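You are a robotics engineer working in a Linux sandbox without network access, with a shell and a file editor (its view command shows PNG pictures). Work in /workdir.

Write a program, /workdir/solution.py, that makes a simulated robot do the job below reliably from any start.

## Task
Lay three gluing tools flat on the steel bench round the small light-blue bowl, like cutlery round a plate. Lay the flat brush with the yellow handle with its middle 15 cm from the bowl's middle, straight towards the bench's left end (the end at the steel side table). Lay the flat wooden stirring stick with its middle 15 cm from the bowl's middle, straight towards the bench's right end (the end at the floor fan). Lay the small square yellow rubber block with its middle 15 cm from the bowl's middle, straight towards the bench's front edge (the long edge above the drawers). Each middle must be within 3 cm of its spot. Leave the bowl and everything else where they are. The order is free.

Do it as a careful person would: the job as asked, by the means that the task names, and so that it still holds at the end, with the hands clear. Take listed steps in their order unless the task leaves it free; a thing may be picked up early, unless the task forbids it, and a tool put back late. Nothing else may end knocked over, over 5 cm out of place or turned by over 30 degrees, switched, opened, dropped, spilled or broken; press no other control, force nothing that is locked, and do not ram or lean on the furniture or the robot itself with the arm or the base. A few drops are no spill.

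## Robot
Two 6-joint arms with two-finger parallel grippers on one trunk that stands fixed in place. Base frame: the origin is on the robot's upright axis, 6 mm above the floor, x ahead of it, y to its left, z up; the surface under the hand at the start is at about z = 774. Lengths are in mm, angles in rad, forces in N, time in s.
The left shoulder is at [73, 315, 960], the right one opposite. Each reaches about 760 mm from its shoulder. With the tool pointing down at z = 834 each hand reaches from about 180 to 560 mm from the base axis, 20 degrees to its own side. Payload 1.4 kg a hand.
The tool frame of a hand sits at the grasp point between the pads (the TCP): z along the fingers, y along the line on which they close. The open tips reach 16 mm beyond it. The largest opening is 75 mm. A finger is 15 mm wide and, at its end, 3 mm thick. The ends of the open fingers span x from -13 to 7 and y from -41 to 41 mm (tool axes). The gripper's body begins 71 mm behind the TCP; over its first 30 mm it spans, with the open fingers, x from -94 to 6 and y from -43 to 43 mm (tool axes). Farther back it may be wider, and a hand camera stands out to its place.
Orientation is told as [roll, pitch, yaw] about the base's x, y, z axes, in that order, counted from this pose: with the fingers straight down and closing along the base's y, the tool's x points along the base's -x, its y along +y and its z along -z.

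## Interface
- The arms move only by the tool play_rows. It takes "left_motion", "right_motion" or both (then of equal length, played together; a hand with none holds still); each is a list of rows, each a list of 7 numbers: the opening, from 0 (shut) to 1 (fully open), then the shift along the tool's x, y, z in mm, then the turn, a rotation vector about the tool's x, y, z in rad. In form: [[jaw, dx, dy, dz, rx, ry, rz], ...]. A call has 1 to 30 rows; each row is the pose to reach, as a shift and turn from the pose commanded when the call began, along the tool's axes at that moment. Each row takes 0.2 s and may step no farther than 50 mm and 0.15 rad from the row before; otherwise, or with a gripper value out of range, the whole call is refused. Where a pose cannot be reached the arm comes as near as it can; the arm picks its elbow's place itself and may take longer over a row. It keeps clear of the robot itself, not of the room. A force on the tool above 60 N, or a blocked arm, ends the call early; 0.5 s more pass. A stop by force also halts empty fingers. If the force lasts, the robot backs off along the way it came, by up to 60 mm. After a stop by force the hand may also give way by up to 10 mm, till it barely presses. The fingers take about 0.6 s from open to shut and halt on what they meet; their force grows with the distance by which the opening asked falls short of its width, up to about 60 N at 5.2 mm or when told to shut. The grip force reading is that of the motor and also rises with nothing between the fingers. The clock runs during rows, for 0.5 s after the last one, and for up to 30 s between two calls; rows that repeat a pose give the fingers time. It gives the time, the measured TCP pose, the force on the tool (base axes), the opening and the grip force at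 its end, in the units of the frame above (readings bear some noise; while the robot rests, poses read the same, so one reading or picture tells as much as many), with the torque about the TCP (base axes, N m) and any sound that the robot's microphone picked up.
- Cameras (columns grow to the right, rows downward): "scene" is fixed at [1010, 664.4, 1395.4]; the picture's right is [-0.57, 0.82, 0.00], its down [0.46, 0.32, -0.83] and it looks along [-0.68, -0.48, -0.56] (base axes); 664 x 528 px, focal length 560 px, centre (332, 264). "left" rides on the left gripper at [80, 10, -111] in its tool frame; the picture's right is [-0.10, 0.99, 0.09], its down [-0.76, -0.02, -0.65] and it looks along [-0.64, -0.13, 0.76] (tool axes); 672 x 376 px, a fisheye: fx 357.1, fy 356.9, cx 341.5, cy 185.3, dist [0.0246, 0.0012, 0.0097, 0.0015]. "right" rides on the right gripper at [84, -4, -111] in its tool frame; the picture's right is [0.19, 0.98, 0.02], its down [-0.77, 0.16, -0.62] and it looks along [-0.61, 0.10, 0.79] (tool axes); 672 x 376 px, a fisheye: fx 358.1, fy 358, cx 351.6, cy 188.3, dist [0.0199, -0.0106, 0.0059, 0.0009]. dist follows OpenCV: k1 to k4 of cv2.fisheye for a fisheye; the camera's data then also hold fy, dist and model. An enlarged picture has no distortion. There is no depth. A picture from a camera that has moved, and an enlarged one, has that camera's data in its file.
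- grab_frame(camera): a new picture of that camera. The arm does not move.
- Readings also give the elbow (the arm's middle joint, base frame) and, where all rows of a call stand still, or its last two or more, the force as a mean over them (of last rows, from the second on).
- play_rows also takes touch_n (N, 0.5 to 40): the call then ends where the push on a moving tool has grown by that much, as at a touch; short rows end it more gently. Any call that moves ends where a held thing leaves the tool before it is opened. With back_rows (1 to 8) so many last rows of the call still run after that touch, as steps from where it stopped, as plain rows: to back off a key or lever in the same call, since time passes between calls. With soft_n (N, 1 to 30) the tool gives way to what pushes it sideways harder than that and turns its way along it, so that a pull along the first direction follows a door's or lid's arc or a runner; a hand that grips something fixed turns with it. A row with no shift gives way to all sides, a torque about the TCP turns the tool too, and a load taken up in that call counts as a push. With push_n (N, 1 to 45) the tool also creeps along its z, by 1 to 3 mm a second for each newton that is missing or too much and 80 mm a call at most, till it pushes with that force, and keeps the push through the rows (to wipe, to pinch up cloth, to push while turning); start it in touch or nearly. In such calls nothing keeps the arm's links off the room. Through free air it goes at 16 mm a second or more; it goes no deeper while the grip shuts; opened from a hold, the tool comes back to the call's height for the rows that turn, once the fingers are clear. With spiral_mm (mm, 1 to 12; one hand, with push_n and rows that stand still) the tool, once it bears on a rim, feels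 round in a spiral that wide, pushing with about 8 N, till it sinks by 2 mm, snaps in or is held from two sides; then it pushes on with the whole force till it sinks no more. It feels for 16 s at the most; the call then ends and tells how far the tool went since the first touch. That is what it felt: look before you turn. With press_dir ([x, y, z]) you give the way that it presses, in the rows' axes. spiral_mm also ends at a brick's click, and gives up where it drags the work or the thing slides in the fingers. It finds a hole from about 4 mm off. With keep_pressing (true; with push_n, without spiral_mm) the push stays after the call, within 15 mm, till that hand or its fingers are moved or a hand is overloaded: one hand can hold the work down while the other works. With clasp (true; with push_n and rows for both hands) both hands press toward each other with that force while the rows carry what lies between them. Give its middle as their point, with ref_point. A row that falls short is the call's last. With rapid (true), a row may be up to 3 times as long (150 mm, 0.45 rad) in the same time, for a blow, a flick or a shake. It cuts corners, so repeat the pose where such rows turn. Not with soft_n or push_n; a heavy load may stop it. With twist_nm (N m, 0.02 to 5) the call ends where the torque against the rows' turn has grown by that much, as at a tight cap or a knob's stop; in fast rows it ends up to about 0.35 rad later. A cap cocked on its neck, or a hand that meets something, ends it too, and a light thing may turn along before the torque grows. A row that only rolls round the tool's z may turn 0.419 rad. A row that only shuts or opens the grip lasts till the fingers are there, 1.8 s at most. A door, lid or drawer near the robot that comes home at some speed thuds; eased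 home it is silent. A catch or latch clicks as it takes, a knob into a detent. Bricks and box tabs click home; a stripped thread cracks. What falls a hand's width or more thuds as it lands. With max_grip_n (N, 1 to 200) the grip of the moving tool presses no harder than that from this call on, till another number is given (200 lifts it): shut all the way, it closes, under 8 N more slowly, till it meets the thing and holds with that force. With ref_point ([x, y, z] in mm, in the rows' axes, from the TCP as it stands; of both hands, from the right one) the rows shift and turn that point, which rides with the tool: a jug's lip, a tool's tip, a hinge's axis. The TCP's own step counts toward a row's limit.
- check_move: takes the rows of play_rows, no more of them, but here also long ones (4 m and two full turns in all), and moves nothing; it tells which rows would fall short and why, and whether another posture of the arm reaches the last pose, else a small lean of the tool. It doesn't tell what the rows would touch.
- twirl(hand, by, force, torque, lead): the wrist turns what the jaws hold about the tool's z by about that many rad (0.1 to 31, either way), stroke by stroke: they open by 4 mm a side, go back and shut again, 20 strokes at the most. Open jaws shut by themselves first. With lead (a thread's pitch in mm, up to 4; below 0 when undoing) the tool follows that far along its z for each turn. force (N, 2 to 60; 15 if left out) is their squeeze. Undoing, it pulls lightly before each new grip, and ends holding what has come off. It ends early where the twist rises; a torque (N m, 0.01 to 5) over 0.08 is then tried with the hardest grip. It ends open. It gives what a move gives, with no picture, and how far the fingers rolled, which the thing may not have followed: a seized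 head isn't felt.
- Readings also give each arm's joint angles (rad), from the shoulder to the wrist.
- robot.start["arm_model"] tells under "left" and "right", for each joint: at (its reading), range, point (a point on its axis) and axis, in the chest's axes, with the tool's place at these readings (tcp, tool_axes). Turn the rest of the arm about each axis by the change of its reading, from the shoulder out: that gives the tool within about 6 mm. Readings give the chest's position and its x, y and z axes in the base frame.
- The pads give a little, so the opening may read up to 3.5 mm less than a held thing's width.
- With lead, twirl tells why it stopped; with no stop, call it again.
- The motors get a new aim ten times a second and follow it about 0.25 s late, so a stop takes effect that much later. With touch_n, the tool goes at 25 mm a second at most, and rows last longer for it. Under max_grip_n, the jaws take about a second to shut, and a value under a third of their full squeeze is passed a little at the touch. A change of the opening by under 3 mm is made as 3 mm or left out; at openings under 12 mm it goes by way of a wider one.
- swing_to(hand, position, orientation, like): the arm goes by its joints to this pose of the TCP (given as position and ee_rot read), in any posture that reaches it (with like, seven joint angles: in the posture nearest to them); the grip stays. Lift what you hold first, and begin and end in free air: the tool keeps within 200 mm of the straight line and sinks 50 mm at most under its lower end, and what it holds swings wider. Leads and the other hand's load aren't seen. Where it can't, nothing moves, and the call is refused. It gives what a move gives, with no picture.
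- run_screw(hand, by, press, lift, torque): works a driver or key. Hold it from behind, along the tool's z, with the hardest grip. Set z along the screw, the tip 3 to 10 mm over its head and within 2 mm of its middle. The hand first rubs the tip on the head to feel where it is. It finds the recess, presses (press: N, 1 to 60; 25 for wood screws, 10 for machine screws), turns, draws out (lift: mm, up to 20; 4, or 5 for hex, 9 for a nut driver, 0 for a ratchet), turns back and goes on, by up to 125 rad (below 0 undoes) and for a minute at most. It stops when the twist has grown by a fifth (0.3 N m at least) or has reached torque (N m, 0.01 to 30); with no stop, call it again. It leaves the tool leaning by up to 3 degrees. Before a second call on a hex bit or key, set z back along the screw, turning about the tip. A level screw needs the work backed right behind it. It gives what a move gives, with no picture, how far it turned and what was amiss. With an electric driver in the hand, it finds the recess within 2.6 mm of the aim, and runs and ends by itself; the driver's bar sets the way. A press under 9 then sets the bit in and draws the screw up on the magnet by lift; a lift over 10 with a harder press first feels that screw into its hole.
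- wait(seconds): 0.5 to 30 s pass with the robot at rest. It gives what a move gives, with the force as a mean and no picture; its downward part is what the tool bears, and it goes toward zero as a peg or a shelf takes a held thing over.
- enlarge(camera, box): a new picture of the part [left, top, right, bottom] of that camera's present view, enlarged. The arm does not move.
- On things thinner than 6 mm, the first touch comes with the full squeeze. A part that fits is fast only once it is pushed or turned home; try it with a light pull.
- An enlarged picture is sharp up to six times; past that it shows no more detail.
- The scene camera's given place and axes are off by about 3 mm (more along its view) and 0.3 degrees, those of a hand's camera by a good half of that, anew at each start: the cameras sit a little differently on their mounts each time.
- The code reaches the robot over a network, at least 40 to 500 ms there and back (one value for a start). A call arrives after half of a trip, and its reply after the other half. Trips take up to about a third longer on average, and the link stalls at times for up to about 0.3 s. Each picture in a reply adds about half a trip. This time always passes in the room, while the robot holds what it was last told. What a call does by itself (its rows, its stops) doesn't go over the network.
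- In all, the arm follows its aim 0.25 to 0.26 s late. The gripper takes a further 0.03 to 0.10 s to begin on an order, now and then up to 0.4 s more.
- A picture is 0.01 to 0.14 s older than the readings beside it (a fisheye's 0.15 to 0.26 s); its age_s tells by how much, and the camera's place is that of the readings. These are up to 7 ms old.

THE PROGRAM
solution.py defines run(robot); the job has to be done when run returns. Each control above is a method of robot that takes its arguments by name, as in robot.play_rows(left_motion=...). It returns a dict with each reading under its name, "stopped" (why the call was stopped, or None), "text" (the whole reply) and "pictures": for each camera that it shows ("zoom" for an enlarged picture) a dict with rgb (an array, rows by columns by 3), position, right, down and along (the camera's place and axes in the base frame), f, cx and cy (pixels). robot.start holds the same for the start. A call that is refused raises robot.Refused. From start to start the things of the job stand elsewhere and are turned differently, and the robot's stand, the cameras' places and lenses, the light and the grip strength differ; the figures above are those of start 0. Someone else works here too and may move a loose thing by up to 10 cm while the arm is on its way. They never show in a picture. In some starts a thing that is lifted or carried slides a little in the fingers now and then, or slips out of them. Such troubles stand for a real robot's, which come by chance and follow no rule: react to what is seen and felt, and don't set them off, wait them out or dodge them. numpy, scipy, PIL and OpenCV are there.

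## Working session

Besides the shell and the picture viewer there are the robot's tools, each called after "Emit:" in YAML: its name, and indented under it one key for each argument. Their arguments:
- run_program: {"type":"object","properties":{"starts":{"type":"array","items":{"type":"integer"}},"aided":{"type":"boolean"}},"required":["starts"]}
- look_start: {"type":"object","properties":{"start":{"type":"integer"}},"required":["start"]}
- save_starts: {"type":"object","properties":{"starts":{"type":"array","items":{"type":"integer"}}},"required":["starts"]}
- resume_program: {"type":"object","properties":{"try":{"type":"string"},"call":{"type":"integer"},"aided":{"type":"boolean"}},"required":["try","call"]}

Start 0 reads:
time: 0.0
left_position: [264.1, 588.0, 956.1]
left_ee_rot: [0.014, 0.003, 0.002]
left_ft_force: [-0.2, -0.6, 0.4]
left_torque: [0.01, 0.02, -0.01]
left_finger_gap: 75.0
left_gripper_force: 0.0
left_joint angles: [-0.855, 0.412, 0.0, 1.422, 1.299, 1.583, -0.852]
left_elbow: [142.1, 395.1, 1202.0]
right_position: [269.9, -41.5, 993.7]
right_ee_rot: [0.003, -0.005, 0.002]
right_ft_force: [-0.2, 0.1, 0.2]
right_torque: [-0.01, 0.0, 0.0]
right_finger_gap: 75.0
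right_gripper_force: 0.0
right_joint angles: [0.794, 0.349, 0.0, 1.36, 1.429, 1.573, 0.794]
right_elbow: [136.9, -221.0, 1208.0]
chest position: [-0.1, -0.0, 959.9]
chest axes: [[1.0, 0.0002, 0.0], [-0.0002, 1.0, 0.0], [0.0, 0.0, 1.0]]
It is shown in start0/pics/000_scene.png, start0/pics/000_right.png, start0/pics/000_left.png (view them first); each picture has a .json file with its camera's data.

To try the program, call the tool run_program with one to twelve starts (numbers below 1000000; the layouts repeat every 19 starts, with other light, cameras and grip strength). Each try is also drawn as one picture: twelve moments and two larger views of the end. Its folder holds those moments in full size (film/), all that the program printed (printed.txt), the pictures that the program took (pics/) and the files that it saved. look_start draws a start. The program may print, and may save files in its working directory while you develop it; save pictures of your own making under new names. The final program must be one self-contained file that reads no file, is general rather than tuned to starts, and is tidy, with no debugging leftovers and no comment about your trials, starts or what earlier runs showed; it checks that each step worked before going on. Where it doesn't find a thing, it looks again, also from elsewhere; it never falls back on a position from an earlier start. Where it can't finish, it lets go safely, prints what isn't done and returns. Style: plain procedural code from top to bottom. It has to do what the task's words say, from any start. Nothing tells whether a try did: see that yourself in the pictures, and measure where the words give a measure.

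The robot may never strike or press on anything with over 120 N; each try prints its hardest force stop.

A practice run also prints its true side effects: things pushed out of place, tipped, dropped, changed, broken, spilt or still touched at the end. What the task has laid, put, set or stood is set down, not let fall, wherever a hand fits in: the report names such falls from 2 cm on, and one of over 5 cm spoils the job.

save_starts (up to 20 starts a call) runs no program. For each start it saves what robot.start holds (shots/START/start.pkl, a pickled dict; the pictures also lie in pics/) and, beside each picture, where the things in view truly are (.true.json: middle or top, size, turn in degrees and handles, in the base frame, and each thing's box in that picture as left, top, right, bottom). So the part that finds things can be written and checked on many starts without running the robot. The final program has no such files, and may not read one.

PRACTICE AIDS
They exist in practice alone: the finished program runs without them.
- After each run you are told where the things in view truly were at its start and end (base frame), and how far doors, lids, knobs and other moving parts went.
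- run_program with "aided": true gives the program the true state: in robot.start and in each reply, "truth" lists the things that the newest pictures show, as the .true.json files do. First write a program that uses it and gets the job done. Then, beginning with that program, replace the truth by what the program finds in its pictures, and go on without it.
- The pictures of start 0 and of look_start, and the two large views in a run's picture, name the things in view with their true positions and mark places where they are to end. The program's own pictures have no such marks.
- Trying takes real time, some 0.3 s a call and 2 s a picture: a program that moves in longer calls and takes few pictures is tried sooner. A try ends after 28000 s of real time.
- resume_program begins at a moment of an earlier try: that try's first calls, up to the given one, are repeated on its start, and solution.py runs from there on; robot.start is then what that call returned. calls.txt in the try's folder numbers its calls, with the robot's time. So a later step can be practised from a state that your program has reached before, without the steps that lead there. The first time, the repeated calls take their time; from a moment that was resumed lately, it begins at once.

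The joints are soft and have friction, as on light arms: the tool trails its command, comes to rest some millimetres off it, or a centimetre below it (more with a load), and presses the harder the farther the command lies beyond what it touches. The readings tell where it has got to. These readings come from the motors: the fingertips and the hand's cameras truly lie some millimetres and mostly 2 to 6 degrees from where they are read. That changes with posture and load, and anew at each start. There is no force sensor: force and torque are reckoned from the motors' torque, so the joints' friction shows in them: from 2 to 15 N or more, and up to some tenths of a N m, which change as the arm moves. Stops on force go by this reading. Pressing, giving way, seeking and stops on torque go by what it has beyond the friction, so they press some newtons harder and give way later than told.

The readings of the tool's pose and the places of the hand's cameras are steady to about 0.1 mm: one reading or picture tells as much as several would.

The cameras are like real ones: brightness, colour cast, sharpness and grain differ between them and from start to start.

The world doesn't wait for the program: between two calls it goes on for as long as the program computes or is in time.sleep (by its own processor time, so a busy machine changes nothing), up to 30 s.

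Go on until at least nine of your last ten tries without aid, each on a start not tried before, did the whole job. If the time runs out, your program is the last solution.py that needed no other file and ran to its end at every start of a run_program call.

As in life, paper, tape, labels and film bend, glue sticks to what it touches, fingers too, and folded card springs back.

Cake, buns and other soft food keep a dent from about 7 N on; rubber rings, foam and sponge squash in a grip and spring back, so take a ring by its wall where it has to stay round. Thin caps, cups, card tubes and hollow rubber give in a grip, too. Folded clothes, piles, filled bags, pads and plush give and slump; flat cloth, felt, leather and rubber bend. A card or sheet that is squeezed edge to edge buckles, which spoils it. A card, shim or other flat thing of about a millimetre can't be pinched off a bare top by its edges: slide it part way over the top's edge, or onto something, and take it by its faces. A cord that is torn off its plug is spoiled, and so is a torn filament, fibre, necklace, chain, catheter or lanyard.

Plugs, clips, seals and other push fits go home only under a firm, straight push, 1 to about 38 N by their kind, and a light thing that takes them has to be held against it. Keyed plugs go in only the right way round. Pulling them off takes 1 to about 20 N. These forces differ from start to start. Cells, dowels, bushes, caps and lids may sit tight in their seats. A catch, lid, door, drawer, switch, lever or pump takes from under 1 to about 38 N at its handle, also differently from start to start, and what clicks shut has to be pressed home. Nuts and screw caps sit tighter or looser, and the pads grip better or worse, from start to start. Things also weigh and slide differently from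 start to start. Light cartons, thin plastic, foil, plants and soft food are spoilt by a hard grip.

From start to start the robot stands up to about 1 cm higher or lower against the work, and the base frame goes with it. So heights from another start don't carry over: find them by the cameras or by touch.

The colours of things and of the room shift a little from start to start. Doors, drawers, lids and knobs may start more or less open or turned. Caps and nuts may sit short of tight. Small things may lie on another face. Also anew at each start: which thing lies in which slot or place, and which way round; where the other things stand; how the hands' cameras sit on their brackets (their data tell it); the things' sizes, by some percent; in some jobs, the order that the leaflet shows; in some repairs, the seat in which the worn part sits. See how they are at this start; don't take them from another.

```bash
cd /workdir; ls -laR . | head -50; cat start0/pics/*.json; nproc; python3 -V; pip list 2>/dev/null
```

```text
.:
total 16
drwxr-xr-x  4 agent agent 4096 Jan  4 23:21 .
drwxr-xr-x 22 root  root  4096 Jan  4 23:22 ..
drwxr-xr-x  2 agent agent 4096 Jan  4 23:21 pics
drwxr-xr-x  3 agent agent 4096 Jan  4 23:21 start0

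./pics:
total 8
drwxr-xr-x 2 agent agent 4096 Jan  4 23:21 .
drwxr-xr-x 4 agent agent 4096 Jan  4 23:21 ..

./start0:
total 12
drwxr-xr-x 3 agent agent 4096 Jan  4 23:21 .
drwxr-xr-x 4 agent agent 4096 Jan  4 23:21 ..
drwxr-xr-x 2 agent agent 4096 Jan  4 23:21 pics

./start0/pics:
total 1128
drwxr-xr-x 2 agent agent   4096 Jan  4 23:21 .
drwxr-xr-x 3 agent agent   4096 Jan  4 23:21 ..
-rw-r--r-- 1 agent agent    271 Jan  1  1970 000_left.json
-rw-r--r-- 1 agent agent 305401 Jan  1  1970 000_left.png
-rw-r--r-- 1 agent agent    273 Jan  1  1970 000_right.json
-rw-r--r-- 1 agent agent 393536 Jan  1  1970 000_right.png
-rw-r--r-- 1 agent agent    197 Jan  1  1970 000_scene.json
-rw-r--r-- 1 agent agent 427859 Jan  1  1970 000_scene.png
{"position": [183.5, 595.0, 1066.6], "right": [0.0949, 0.9926, -0.0753], "down": [0.7629, -0.024, 0.646], "along": [0.6395, -0.1188, -0.7595], "f": 357.1, "cx": 341.5, "cy": 185.3, "fy": 356.9, "dist": [0.0246, 0.0012, 0.0097, 0.0015], "model": "fisheye", "age_s": 0.231}{"position": [185.3, -44.9, 1104.6], "right": [-0.1892, 0.9817, -0.0189], "down": [0.7679, 0.1599, 0.6204], "along": [0.6121, 0.1028, -0.7841], "f": 358.1, "cx": 351.6, "cy": 188.3, "fy": 358.0, "dist": [0.0199, -0.0106, 0.0059, 0.0009], "model": "fisheye", "age_s": 0.168}{"position": [1010.0, 664.4, 1395.4], "right": [-0.5749, 0.8183, 0.0], "down": [0.4605, 0.3235, -0.8266], "along": [-0.6764, -0.4752, -0.5628], "f": 559.9, "cx": 332.0, "cy": 264.0, "age_s": 0.044}2
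Python 3.13.15
```

View /workdir/start0/pics/000_scene.png

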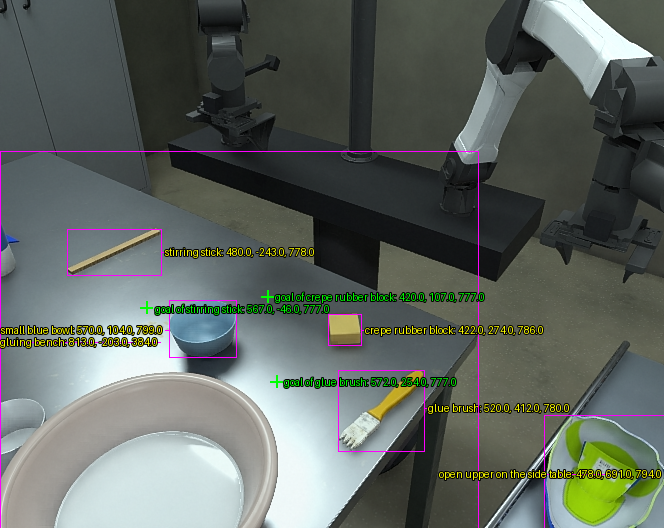

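View /workdir/start0/pics/000_right.png

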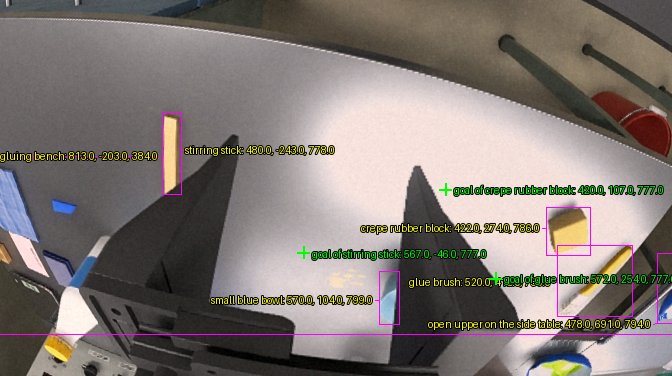

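View /workdir/start0/pics/000_left.png

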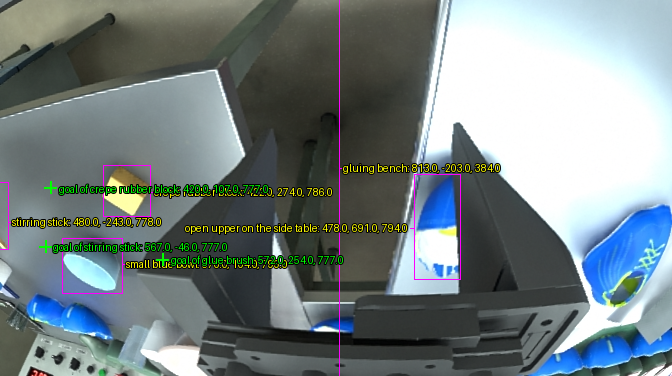

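Emit:
save_starts:
  starts: [0,1,2,3,4,5,6,7,8,9,10,11,12,13,14,15,16,17,18,19]

```text
shots/0: start.pkl, pics/000_scene.true.json, pics/000_right.true.json, pics/000_left.true.json
shots/1: start.pkl, pics/000_scene.true.json, pics/000_right.true.json, pics/000_left.true.json
shots/2: start.pkl, pics/000_scene.true.json, pics/000_right.true.json, pics/000_left.true.json
shots/3: start.pkl, pics/000_scene.true.json, pics/000_right.true.json, pics/000_left.true.json
shots/4: start.pkl, pics/000_scene.true.json, pics/000_right.true.json, pics/000_left.true.json
shots/5: start.pkl, pics/000_scene.true.json, pics/000_right.true.json, pics/000_left.true.json
shots/6: start.pkl, pics/000_scene.true.json, pics/000_right.true.json, pics/000_left.true.json
shots/7: start.pkl, pics/000_scene.true.json, pics/000_right.true.json, pics/000_left.true.json
shots/8: start.pkl, pics/000_scene.true.json, pics/000_right.true.json, pics/000_left.true.json
shots/9: start.pkl, pics/000_scene.true.json, pics/000_right.true.json, pics/000_left.true.json
shots/10: start.pkl, pics/000_scene.true.json, pics/000_right.true.json, pics/000_left.true.json
shots/11: start.pkl, pics/000_scene.true.json, pics/000_right.true.json, pics/000_left.true.json
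shots/12: start.pkl, pics/000_scene.true.json, pics/000_right.true.json, pics/000_left.true.json
shots/13: start.pkl, pics/000_scene.true.json, pics/000_right.true.json, pics/000_left.true.json
shots/14: start.pkl, pics/000_scene.true.json, pics/000_right.true.json, pics/000_left.true.json
shots/15: start.pkl, pics/000_scene.true.json, pics/000_right.true.json, pics/000_left.true.json
shots/16: start.pkl, pics/000_scene.true.json, pics/000_right.true.json, pics/000_left.true.json
shots/17: start.pkl, pics/000_scene.true.json, pics/000_right.true.json, pics/000_left.true.json
shots/18: start.pkl, pics/000_scene.true.json, pics/000_right.true.json, pics/000_left.true.json
shots/19: start.pkl, pics/000_scene.true.json, pics/000_right.true.json, pics/000_left.true.json
```

```bash
cd /workdir; ls -R shots | head -40; cat shots/0/pics/*.true.json; python3 -c "
import pickle,numpy,scipy,cv2
print(numpy.__version__,scipy.__version__,cv2.__version__)
d=pickle.load(open('shots/0/start.pkl','rb'))
for k,v in d.items():
    if k!='pictures': print(k,repr(v))
for k,v in d['pictures'].items(): print(k,{a:(b if a!='rgb' else b.shape) for a,b in v.items()})
"
```

```text
shots:
0
1
10
11
12
13
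14
15
16
17
18
19
2
3
4
5
6
7
8
9

shots/0:
pics
start.pkl

shots/0/pics:
000_left.json
000_left.png
000_left.true.json
000_right.json
000_right.png
000_right.true.json
000_scene.json
000_scene.png
000_scene.true.json

shots/1:
pics
start.pkl
{"time_s": 0.0, "things": [{"name": "glue brush", "centre": [520.0, 412.0, 780.0], "size": [177.0, 28.0, 12.0], "yaw": -7.0, "tilt": 0, "foot_top_z": [774.0, 786.0]}, {"name": "gluing bench", "centre": [813.0, -203.0, 384.0], "size": [1300.0, 1070.0, 780.0], "yaw": -91.0, "tilt": 0, "foot_top_z": [-6.0, 774.0], "box": [-77, -36, 339, 390]}, {"name": "stirring stick", "centre": [480.0, -243.0, 778.0], "size": [200.0, 16.0, 8.0], "yaw": -6.0, "tilt": 0, "foot_top_z": [774.0, 782.0], "box": [-51, 182, 8, 249]}, {"name": "crepe rubber block", "centre": [422.0, 274.0, 786.0], "size": [50.0, 50.0, 25.0], "yaw": -51.0, "tilt": 0, "foot_top_z": [774.0, 799.0], "box": [103, 165, 150, 216]}, {"name": "open upper on the side table", "centre": [478.0, 691.0, 794.0], "corners": [[584.0, 662.0, 804.0], [579.0, 707.0, 806.0], [433.0, 731.0, 809.0], [429.0, 653.0, 818.0]], "top_z": 853.0, "box": [414, 174, 460, 279]}, {"name": "small blue bowl", "centre": [570.0, 104.0, 799.0], "size": [104.0, 101.0, 51.0], "yaw": -91.0, "tilt": 0, "foot_top_z": [774.0, 824.0], "box": [62, 238, 122, 293]}]}{"time_s": 0.0, "things": [{"name": "glue brush", "centre": [520.0, 412.0, 780.0], "size": [177.0, 28.0, 12.0], "yaw": -7.0, "tilt": 0, "foot_top_z": [774.0, 786.0], "box": [557, 245, 632, 316]}, {"name": "gluing bench", "centre": [813.0, -203.0, 384.0], "size": [1300.0, 1070.0, 780.0], "yaw": -91.0, "tilt": 0, "foot_top_z": [-6.0, 774.0], "box": [-54, -27, 677, 334]}, {"name": "stirring stick", "centre": [480.0, -243.0, 778.0], "size": [200.0, 16.0, 8.0], "yaw":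 -6.0, "tilt": 0, "foot_top_z": [774.0, 782.0], "box": [162, 112, 181, 194]}, {"name": "crepe rubber block", "centre": [422.0, 274.0, 786.0], "size": [50.0, 50.0, 25.0], "yaw": -51.0, "tilt": 0, "foot_top_z": [774.0, 799.0], "box": [546, 207, 590, 255]}, {"name": "open upper on the side table", "centre": [478.0, 691.0, 794.0], "corners": [[584.0, 662.0, 804.0], [579.0, 707.0, 806.0], [433.0, 731.0, 809.0], [429.0, 653.0, 818.0]], "top_z": 853.0, "box": [657, 253, 732, 323]}, {"name": "small blue bowl", "centre": [570.0, 104.0, 799.0], "size": [104.0, 101.0, 51.0], "yaw": -91.0, "tilt": 0, "foot_top_z": [774.0, 824.0], "box": [379, 271, 399, 324]}]}{"time_s": 0.0, "things": [{"name": "glue brush", "centre": [520.0, 412.0, 780.0], "size": [177.0, 28.0, 12.0], "yaw": -7.0, "tilt": 0, "foot_top_z": [774.0, 786.0], "box": [338, 370, 424, 451]}, {"name": "gluing bench", "centre": [813.0, -203.0, 384.0], "size": [1300.0, 1070.0, 780.0], "yaw": -91.0, "tilt": 0, "foot_top_z": [-6.0, 774.0], "box": [0, 151, 478, 528]}, {"name": "stirring stick", "centre": [480.0, -243.0, 778.0], "size": [200.0, 16.0, 8.0], "yaw": -6.0, "tilt": 0, "foot_top_z": [774.0, 782.0], "box": [67, 229, 161, 275]}, {"name": "crepe rubber block", "centre": [422.0, 274.0, 786.0], "size": [50.0, 50.0, 25.0], "yaw": -51.0, "tilt": 0, "foot_top_z": [774.0, 799.0], "box": [328, 314, 361, 345]}, {"name": "open upper on the side table", "centre": [478.0, 691.0, 794.0], "corners": [[584.0, 662.0, 804.0], [579.0, 707.0, 806.0], [433.0, 731.0, 809.0], [429.0, 653.0, 818.0]], "top_z": 853.0, "box": [544, 415, 664, 528]}, {"name": "small blue bowl", "centre": [570.0, 104.0, 799.0], "size": [104.0, 101.0, 51.0], "yaw": -91.0, "tilt": 0, "foot_top_z": [774.0, 824.0], "box": [169, 300, 236, 357]}]}2.3.5 1.16.1 4.12.0
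stopped None
text 'time: 0.0\nleft_position: [264.1, 588.0, 956.1]\nleft_ee_rot: [0.014, 0.003, 0.002]\nleft_ft_force: [-0.2, -0.6, 0.4]\nleft_torque: [0.01, 0.02, -0.01]\nleft_finger_gap: 75.0\nleft_gripper_force: 0.0\nleft_joint angles: [-0.855, 0.412, 0.0, 1.422, 1.299, 1.583, -0.852]\nleft_elbow: [142.1, 395.1, 1202.0]\nright_position: [269.9, -41.5, 993.7]\nright_ee_rot: [0.003, -0.005, 0.002]\nright_ft_force: [-0.2, 0.1, 0.2]\nright_torque: [-0.01, 0.0, 0.0]\nright_finger_gap: 75.0\nright_gripper_force: 0.0\nright_joint angles: [0.794, 0.349, 0.0, 1.36, 1.429, 1.573, 0.794]\nright_elbow: [136.9, -221.0, 1208.0]\nchest position: [-0.1, -0.0, 959.9]\nchest axes: [[1.0, 0.0002, 0.0], [-0.0002, 1.0, 0.0], [0.0, 0.0, 1.0]]'
time 0.0
left_position [264.1, 588.0, 956.1]
left_ee_rot [0.014, 0.003, 0.002]
left_ft_force [-0.2, -0.6, 0.4]
left_torque [0.01, 0.02, -0.01]
left_finger_gap 75.0
left_gripper_force 0.0
left_joint angles [-0.855, 0.412, 0.0, 1.422, 1.299, 1.583, -0.852]
left_elbow [142.1, 395.1, 1202.0]
right_position [269.9, -41.5, 993.7]
right_ee_rot [0.003, -0.005, 0.002]
right_ft_force [-0.2, 0.1, 0.2]
right_torque [-0.01, 0.0, 0.0]
right_finger_gap 75.0
right_gripper_force 0.0
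right_joint angles [0.794, 0.349, 0.0, 1.36, 1.429, 1.573, 0.794]
right_elbow [136.9, -221.0, 1208.0]
chest position [-0.1, -0.0, 959.9]
chest axes [[1.0, 0.0002, 0.0], [-0.0002, 1.0, 0.0], [0.0, 0.0, 1.0]]
arm_model {'left': {'at': [-0.85469, 0.41172, 0.0, 1.42192, 1.29887, 1.58232, -0.85242], 'range': [[-2.58309, 3.01942], [-1.53589, 2.05949], [0.0, 0.0], [0.03491, 3.05433], [-1.53589, 1.53589], [0.03491, 3.10669], [-2.05949, 2.05949]], 'point': [[60.0, 300.0, -40.9], [73.1, 315.1, 0.0], [73.1, 315.1, 0.0], [142.5, 394.8, 241.9], [308.0, 585.0, 236.2], [334.4, 615.3, 162.6], [308.4, 586.0, 126.9]], 'axis': [[0.0, 0.0, -1.0], [-0.7544, 0.6564, 0.0], [0.0, 0.0, 0.0], [-0.7544, 0.6564, 0.0], [-0.7544, 0.6564, 0.0], [0.6564, 0.7543, 0.0091], [0.0028, -0.0144, 0.9999]], 'slides': [False, False, False, False, False, False, False], 'tcp': [264.0, 587.8, -3.9], 'tool_axes': [[-1.0, -0.0023, 0.0027], [-0.0023, 0.9999, 0.0144], [-0.0028, 0.0144, -0.9999]]}, 'right': {'at': [0.79482, 0.34854, 0.0, 1.35891, 1.42873, 1.57167, 0.79325], 'range': [[-2.58309, 3.01942], [-1.53589, 2.05949], [0.0, 0.0], [0.03491, 3.05433], [-1.53589, 1.53589], [0.03491, 3.10669], [-2.05949, 2.05949]], 'point': [[60.0, -300.0, -40.9], [74.0, -285.7, 0.0], [74.0, -285.7, 0.0], [137.1, -221.4, 248.1], [312.9, -42.3, 274.2], [340.8, -13.8, 200.4], [313.3, -41.9, 164.9]], 'axis': [[0.0, 0.0, 1.0], [-0.7137, 0.7004, 0.0], [0.0, 0.0, 0.0], [-0.7137, 0.7004, 0.0], [-0.7137, 0.7004, 0.0], [-0.7004, -0.7137, -0.0055], [0.0045, 0.0033, -1.0]], 'slides': [False, False, False, False, False, False, False], 'tcp': [269.9, -41.5, 33.7], 'tool_axes': [[-1.0, -0.0015, -0.0045], [-0.0015, 1.0, 0.0033], [0.0045, 0.0033, -1.0]]}}
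scene {'position': array([1010. ,  664.4, 1395.4]), 'right': array([-0.5749,  0.8183,  0.    ]), 'down': array([ 0.4605,  0.3235, -0.8266]), 'along': array([-0.6764, -0.4752, -0.5628]), 'f': 559.9, 'cx': 332.0, 'cy': 264.0, 'age_s': 0.044, 'rgb': (528, 664, 3)}
right {'position': array([ 185.3,  -44.9, 1104.6]), 'right': array([-0.1892,  0.9817, -0.0189]), 'down': array([0.7679, 0.1599, 0.6204]), 'along': array([ 0.6121,  0.1028, -0.7841]), 'f': 358.1, 'cx': 351.6, 'cy': 188.3, 'fy': 358.0, 'dist': array([ 0.0199, -0.0106,  0.0059,  0.0009]), 'model': 'fisheye', 'age_s': 0.168, 'rgb': (376, 672, 3)}
left {'position': array([ 183.5,  595. , 1066.6]), 'right': array([ 0.0949,  0.9926, -0.0753]), 'down': array([ 0.7629, -0.024 ,  0.646 ]), 'along': array([ 0.6395, -0.1188, -0.7595]), 'f': 357.1, 'cx': 341.5, 'cy': 185.3, 'fy': 356.9, 'dist': array([0.0246, 0.0012, 0.0097, 0.0015]), 'model': 'fisheye', 'age_s': 0.231, 'rgb': (376, 672, 3)}
```

```bash
cd /workdir; mkdir -p dev; cat > dev/overview.py <<'E'
import pickle,json,numpy as np,cv2,sys
from PIL import Image
ims=[]
for s in range(20):
    d=pickle.load(open(f'shots/{s}/start.pkl','rb'))
    T={}
    for c in ('scene','left','right'):
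        for t in json.load(open(f'shots/{s}/pics/000_{c}.true.json'))['things']:
            T.setdefault(t['name'],t)
    print(s,d['pictures']['scene']['position'],d['pictures']['scene']['along'],d['pictures']['scene']['f'],d['left_position'],d['right_position'])
    for n,t in sorted(T.items()): print('   ',n,t['centre'],t.get('size'),t.get('yaw'),t.get('tilt'),t.get('foot_top_z'))
    im=d['pictures']['scene']['rgb'].copy()
    cv2.putText(im,str(s),(10,30),0,1,(255,0,0),2)
    ims.append(cv2.resize(im,(664,528)))
for k in range(0,20,6):
    g=ims[k:k+6]
    while len(g)<6: g.append(g[0]*0)
    Image.fromarray(np.vstack([np.hstack(g[:3]),np.hstack(g[3:])])).save(f'dev/ov{k//6}.png')
E
python3 dev/overview.py
```

```text
0 [1010.   664.4 1395.4] [-0.6764 -0.4752 -0.5628] 559.9 [264.1, 588.0, 956.1] [269.9, -41.5, 993.7]
    crepe rubber block [422.0, 274.0, 786.0] [50.0, 50.0, 25.0] -51.0 0 [774.0, 799.0]
    glue brush [520.0, 412.0, 780.0] [177.0, 28.0, 12.0] -7.0 0 [774.0, 786.0]
    gluing bench [813.0, -203.0, 384.0] [1300.0, 1070.0, 780.0] -91.0 0 [-6.0, 774.0]
    open upper on the side table [478.0, 691.0, 794.0] None None None None
    small blue bowl [570.0, 104.0, 799.0] [104.0, 101.0, 51.0] -91.0 0 [774.0, 824.0]
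    stirring stick [480.0, -243.0, 778.0] [200.0, 16.0, 8.0] -6.0 0 [774.0, 782.0]
1 [1020.2 -473.7 1478.5] [-0.6683  0.3728 -0.6437] 539.8 [296.1, 556.5, 959.3] [269.0, -50.8, 995.7]
    crepe rubber block [296.0, 229.0, 788.0] [50.0, 50.0, 25.0] 103.0 0 [775.0, 800.0]
    glue brush [380.0, 462.0, 781.0] [177.0, 28.0, 12.0] 24.0 0 [775.0, 787.0]
    gluing bench [826.0, -122.0, 385.0] [1300.0, 1070.0, 780.0] -84.0 0 [-5.0, 775.0]
    open upper on the side table [388.0, 726.0, 796.0] None None None None
    small blue bowl [540.0, 30.0, 801.0] [104.0, 101.0, 51.0] -84.0 0 [775.0, 826.0]
    stirring stick [463.0, -427.0, 779.0] [200.0, 16.0, 8.0] -10.0 0 [775.0, 783.0]
2 [1031.1   53.  1430.5] [-0.7977 -0.0031 -0.603 ] 616.3 [288.4, 271.5, 953.8] [272.2, -6.7, 954.9]
    crepe rubber block [392.0, 278.0, 786.0] [50.0, 50.0, 25.0] 89.0 0 [773.0, 798.0]
    glue brush [304.0, 336.0, 779.0] [177.0, 28.0, 12.0] 10.0 0 [773.0, 785.0]
    gluing bench [816.0, -60.0, 383.0] [1300.0, 1070.0, 780.0] -83.0 0 [-7.0, 773.0]
    small blue bowl [540.0, 168.0, 798.0] [104.0, 101.0, 51.0] -83.0 0 [773.0, 824.0]
    stirring stick [385.0, -264.0, 777.0] [200.0, 16.0, 8.0] 3.0 0 [773.0, 781.0]
3 [ 900.9  579.6 1540.2] [-0.4878 -0.4785 -0.7301] 625.2 [211.6, 514.6, 999.3] [271.6, -35.5, 959.7]
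    crepe rubber block [437.0, 257.0, 791.0] [50.0, 50.0, 25.0] 119.0 0 [779.0, 804.0]
    glue brush [550.0, 401.0, 785.0] [177.0, 28.0, 12.0] 23.0 0 [779.0, 791.0]
    gluing bench [826.0, -147.0, 389.0] [1300.0, 1070.0, 780.0] -88.0 0 [-1.0, 779.0]
    open upper on the side table [445.0, 728.0, 799.0] None None None None
    small blue bowl [588.0, 104.0, 804.0] [104.0, 101.0, 51.0] -88.0 0 [779.0, 829.0]
    stirring stick [390.0, -116.0, 783.0] [200.0, 16.0, 8.0] -34.0 0 [779.0, 787.0]
4 [1447.9   14.7 1537.3] [-0.872   0.045  -0.4875] 725.3 [317.2, 235.5, 956.4] [265.5, -64.3, 1006.3]
    crepe rubber block [270.0, 231.0, 788.0] [50.0, 50.0, 25.0] 110.0 0 [776.0, 801.0]
    glue brush [341.0, 479.0, 782.0] [177.0, 28.0, 12.0] -5.0 0 [776.0, 788.0]
    gluing bench [767.0, -116.0, 386.0] [1300.0, 1070.0, 780.0] -86.0 0 [-4.0, 776.0]
    small blue bowl [536.0, 66.0, 801.0] [104.0, 101.0, 51.0] -86.0 0 [776.0, 826.0]
    stirring stick [367.0, -288.0, 780.0] [200.0, 16.0, 8.0] -30.0 0 [776.0, 784.0]
5 [ 704.4 -550.2 1526.8] [-0.4007  0.5393 -0.7406] 489.0 [327.5, 217.0, 955.7] [264.4, -66.0, 997.7]
    crepe rubber block [314.0, 135.0, 788.0] [50.0, 50.0, 25.0] -9.0 0 [775.0, 800.0]
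    glue brush [374.0, 413.0, 781.0] [177.0, 28.0, 12.0] 34.0 0 [775.0, 787.0]
    gluing bench [843.0, -80.0, 385.0] [1300.0, 1070.0, 780.0] -84.0 0 [-5.0, 775.0]
    small blue bowl [542.0, 72.0, 800.0] [104.0, 101.0, 51.0] -84.0 0 [775.0, 826.0]
    stirring stick [477.0, -294.0, 779.0] [200.0, 16.0, 8.0] -16.0 0 [775.0, 783.0]
6 [-297.8 -863.4 1472.1] [ 0.7013  0.3651 -0.6123] 654.1 [269.5, -34.5, 970.6] [312.5, -348.9, 1007.2]
    crepe rubber block [434.0, -302.0, 799.0] [50.0, 50.0, 25.0] 119.0 0 [787.0, 812.0]
    glue brush [617.0, -360.0, 793.0] [177.0, 28.0, 12.0] -49.0 0 [787.0, 799.0]
    gluing bench [462.0, -969.0, 397.0] [1300.0, 1070.0, 780.0] -134.0 0 [7.0, 787.0]
    small blue bowl [493.0, -609.0, 812.0] [104.0, 101.0, 51.0] -134.0 0 [787.0, 837.0]
    stirring stick [197.0, -755.0, 791.0] [200.0, 16.0, 8.0] -60.0 0 [787.0, 795.0]
7 [1032.5  442.2 1540.6] [-0.6755 -0.1298 -0.7258] 517.2 [83.6, 648.8, 965.9] [270.0, 42.2, 964.8]
    crepe rubber block [267.0, 610.0, 796.0] [50.0, 50.0, 25.0] 75.0 0 [783.0, 808.0]
    glue brush [247.0, 719.0, 789.0] [177.0, 28.0, 12.0] 68.0 0 [783.0, 795.0]
    gluing bench [883.0, 516.0, 393.0] [1300.0, 1070.0, 780.0] -49.0 0 [3.0, 783.0]
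    open upper on the side table [38.0, 959.0, 804.0] None None None None
    stirring stick [628.0, 112.0, 787.0] [200.0, 16.0, 8.0] 34.0 0 [783.0, 791.0]
8 [ 933.7  441.6 1652.2] [-0.4509 -0.3803 -0.8075] 526.2 [251.4, 475.3, 980.8] [262.0, -72.7, 974.8]
    crepe rubber block [592.0, 119.0, 796.0] [50.0, 50.0, 25.0] -21.0 0 [784.0, 809.0]
    glue brush [619.0, 398.0, 790.0] [177.0, 28.0, 12.0] -7.0 0 [784.0, 796.0]
    gluing bench [975.0, -186.0, 394.0] [1300.0, 1070.0, 780.0] -96.0 0 [4.0, 784.0]
    stirring stick [524.0, -281.0, 788.0] [200.0, 16.0, 8.0] -15.0 0 [784.0, 792.0]
9 [ 599.  -218.4 1446.2] [-0.29    0.749  -0.5957] 691.9 [85.8, 646.8, 961.1] [268.8, 44.2, 963.6]
    crepe rubber block [264.0, 623.0, 795.0] [50.0, 50.0, 25.0] 85.0 0 [782.0, 807.0]
    glue brush [205.0, 700.0, 788.0] [177.0, 28.0, 12.0] 73.0 0 [782.0, 794.0]
    gluing bench [860.0, 606.0, 392.0] [1300.0, 1070.0, 780.0] -41.0 0 [2.0, 782.0]
    open upper on the side table [-42.0, 916.0, 803.0] None None None None
    small blue bowl [496.0, 626.0, 808.0] [104.0, 101.0, 51.0] -41.0 0 [782.0, 833.0]
    stirring stick [584.0, 362.0, 786.0] [200.0, 16.0, 8.0] 24.0 0 [782.0, 790.0]
10 [ 892.  -414.4 1589.7] [-0.5041  0.3734 -0.7788] 549.3 [271.8, 576.7, 953.3] [319.5, -85.3, 952.3]
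    crepe rubber block [332.0, 309.0, 783.0] [50.0, 50.0, 25.0] 81.0 0 [771.0, 796.0]
    glue brush [537.0, 370.0, 777.0] [177.0, 28.0, 12.0] -2.0 0 [771.0, 783.0]
    gluing bench [826.0, -205.0, 381.0] [1300.0, 1070.0, 780.0] -89.0 0 [-9.0, 771.0]
    open upper on the side table [467.0, 679.0, 791.0] None None None None
    small blue bowl [554.0, 91.0, 796.0] [104.0, 101.0, 51.0] -89.0 0 [771.0, 821.0]
    stirring stick [474.0, -310.0, 775.0] [200.0, 16.0, 8.0] -38.0 0 [771.0, 779.0]
11 [1023.2 -202.7 1318. ] [-0.7727  0.3022 -0.5583] 660.6 [365.0, 227.9, 970.3] [267.7, -54.1, 971.1]
    crepe rubber block [291.0, 218.0, 802.0] [50.0, 50.0, 25.0] 131.0 0 [789.0, 814.0]
    glue brush [431.0, 264.0, 795.0] [177.0, 28.0, 12.0] 15.0 0 [789.0, 801.0]
    gluing bench [813.0, -151.0, 399.0] [1300.0, 1070.0, 780.0] -85.0 0 [9.0, 789.0]
    pink glue basin [776.0, 340.0, 847.0] [286.0, 286.0, 115.0] -85.0 0 [789.0, 904.0]
    small blue bowl [568.0, 101.0, 815.0] [104.0, 101.0, 51.0] -85.0 0 [789.0, 840.0]
    stirring stick [492.0, -165.0, 793.0] [200.0, 16.0, 8.0] 2.0 0 [789.0, 797.0]
12 [1145.6   49.4 1493.5] [-0.7824  0.0091 -0.6228] 660.2 [258.1, 474.3, 957.2] [255.4, -91.8, 1010.3]
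    crepe rubber block [344.0, 120.0, 789.0] [50.0, 50.0, 25.0] 145.0 0 [777.0, 802.0]
    glue brush [598.0, 325.0, 783.0] [177.0, 28.0, 12.0] -4.0 0 [777.0, 789.0]
    gluing bench [795.0, -318.0, 387.0] [1300.0, 1070.0, 780.0] -96.0 0 [-3.0, 777.0]
    open upper on the side table [540.0, 602.0, 797.0] None None None None
    small blue bowl [606.0, -24.0, 802.0] [104.0, 101.0, 51.0] -96.0 0 [777.0, 827.0]
    stirring stick [411.0, -275.0, 781.0] [200.0, 16.0, 8.0] -20.0 0 [777.0, 785.0]
13 [1022.8 -245.8 1523.6] [-0.7223  0.1373 -0.6778] 725.3 [357.9, 476.0, 953.4] [295.6, -153.3, 980.9]
    crepe rubber block [331.0, 20.0, 784.0] [50.0, 50.0, 25.0] -54.0 0 [772.0, 797.0]
    glue brush [376.0, 127.0, 778.0] [177.0, 28.0, 12.0] 17.0 0 [772.0, 784.0]
    gluing bench [768.0, -259.0, 382.0] [1300.0, 1070.0, 780.0] -93.0 0 [-8.0, 772.0]
    open upper on the side table [462.0, 645.0, 792.0] None None None None
    small blue bowl [527.0, -69.0, 797.0] [104.0, 101.0, 51.0] -93.0 0 [772.0, 822.0]
    stirring stick [420.0, -370.0, 776.0] [200.0, 16.0, 8.0] -18.0 0 [772.0, 780.0]
    upper by the basin [776.0, 491.0, 791.0] None None None None
14 [1218.6 -279.1 1485.7] [-0.7189  0.2251 -0.6577] 656.3 [269.6, 454.3, 962.3] [341.6, -195.0, 962.6]
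    crepe rubber block [596.0, 126.0, 794.0] [50.0, 50.0, 25.0] 99.0 0 [781.0, 806.0]
    glue brush [647.0, 232.0, 787.0] [177.0, 28.0, 12.0] 8.0 0 [781.0, 793.0]
    gluing bench [973.0, -366.0, 392.0] [1300.0, 1070.0, 780.0] -94.0 0 [2.0, 782.0]
    open upper on the side table [678.0, 542.0, 802.0] None None None None
    small blue bowl [728.0, -56.0, 807.0] [104.0, 101.0, 51.0] -94.0 0 [781.0, 832.0]
    stirring stick [609.0, -373.0, 785.0] [200.0, 16.0, 8.0] -24.0 0 [781.0, 789.0]
15 [ 763.3  560.2 1445.5] [-0.4843 -0.5974 -0.6393] 558.8 [308.9, 117.7, 971.3] [302.2, -139.6, 1017.0]
    blue foam offcut [486.0, -463.0, 791.0] None None None None
    bottle of glue [582.0, -389.0, 893.0] [72.0, 72.0, 208.0] -50.0 0 [789.0, 997.0]
    crepe rubber block [255.0, 186.0, 802.0] [50.0, 50.0, 25.0] 59.0 0 [789.0, 814.0]
    glue brush [501.0, 290.0, 795.0] [177.0, 28.0, 12.0] 19.0 0 [789.0, 801.0]
    gluing bench [727.0, -202.0, 399.0] [1300.0, 1070.0, 780.0] -94.0 0 [9.0, 789.0]
    screw cap [582.0, -389.0, 993.0] [40.0, 40.0, 16.0] -50.0 0 [985.0, 1001.0]
    small blue bowl [493.0, -32.0, 815.0] [104.0, 101.0, 51.0] -94.0 0 [789.0, 840.0]
    stirring stick [358.0, -405.0, 793.0] [200.0, 16.0, 8.0] -23.0 0 [789.0, 797.0]
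16 [1009.1  183.2 1389.8] [-0.7499 -0.2723 -0.603 ] 644.5 [305.9, 137.6, 1020.1] [356.1, -167.5, 956.4]
    crepe rubber block [343.0, 72.0, 788.0] [50.0, 50.0, 25.0] 129.0 0 [775.0, 800.0]
    glue brush [435.0, 228.0, 781.0] [177.0, 28.0, 12.0] 7.0 0 [775.0, 787.0]
    gluing bench [745.0, -321.0, 385.0] [1300.0, 1070.0, 780.0] -96.0 0 [-5.0, 775.0]
    small blue bowl [494.0, -45.0, 800.0] [104.0, 101.0, 51.0] -96.0 0 [775.0, 826.0]
    stirring stick [403.0, -343.0, 779.0] [200.0, 16.0, 8.0] -34.0 0 [775.0, 783.0]
17 [1169.5  660.2 1694.6] [-0.6245 -0.4288 -0.6528] 725.3 [265.6, 464.8, 954.8] [301.1, -142.2, 1022.3]
    crepe rubber block [342.0, 54.0, 787.0] [50.0, 50.0, 25.0] 180.0 0 [774.0, 799.0]
    glue brush [535.0, 266.0, 780.0] [177.0, 28.0, 12.0] 4.0 0 [774.0, 786.0]
    gluing bench [787.0, -294.0, 384.0] [1300.0, 1070.0, 780.0] -93.0 0 [-6.0, 774.0]
    open upper on the side table [488.0, 613.0, 795.0] None None None None
    small blue bowl [571.0, -49.0, 799.0] [104.0, 101.0, 51.0] -93.0 0 [774.0, 825.0]
    stirring stick [450.0, -206.0, 778.0] [200.0, 16.0, 8.0] -23.0 0 [774.0, 782.0]
18 [ 716.  -345.7 1528.7] [-0.4364  0.4501 -0.7791] 568.8 [349.7, 276.8, 964.7] [268.7, -47.1, 968.3]
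    crepe rubber block [367.0, 131.0, 787.0] [50.0, 50.0, 25.0] 27.0 0 [774.0, 799.0]
    glue brush [419.0, 341.0, 780.0] [177.0, 28.0, 12.0] 28.0 0 [774.0, 786.0]
    gluing bench [848.0, -184.0, 384.0] [1300.0, 1070.0, 780.0] -86.0 0 [-6.0, 774.0]
    open upper on the side table [440.0, 679.0, 795.0] None None None None
    small blue bowl [570.0, 94.0, 799.0] [104.0, 101.0, 51.0] -86.0 0 [774.0, 825.0]
    stirring stick [428.0, -162.0, 778.0] [200.0, 16.0, 8.0] -5.0 0 [774.0, 782.0]
19 [1016.9  600.8 1443.7] [-0.6746 -0.4162 -0.6096] 556.7 [263.2, 582.9, 955.8] [270.4, -36.8, 983.1]
    crepe rubber block [422.0, 274.0, 786.0] [50.0, 50.0, 25.0] -51.0 0 [774.0, 799.0]
    glue brush [520.0, 412.0, 780.0] [177.0, 28.0, 12.0] -7.0 0 [774.0, 786.0]
    gluing bench [813.0, -203.0, 384.0] [1300.0, 1070.0, 780.0] -91.0 0 [-6.0, 774.0]
    open upper on the side table [478.0, 691.0, 794.0] None None None None
    small blue bowl [570.0, 104.0, 799.0] [104.0, 101.0, 51.0] -91.0 0 [774.0, 824.0]
    stirring stick [480.0, -243.0, 778.0] [200.0, 16.0, 8.0] -6.0 0 [774.0, 782.0]
```

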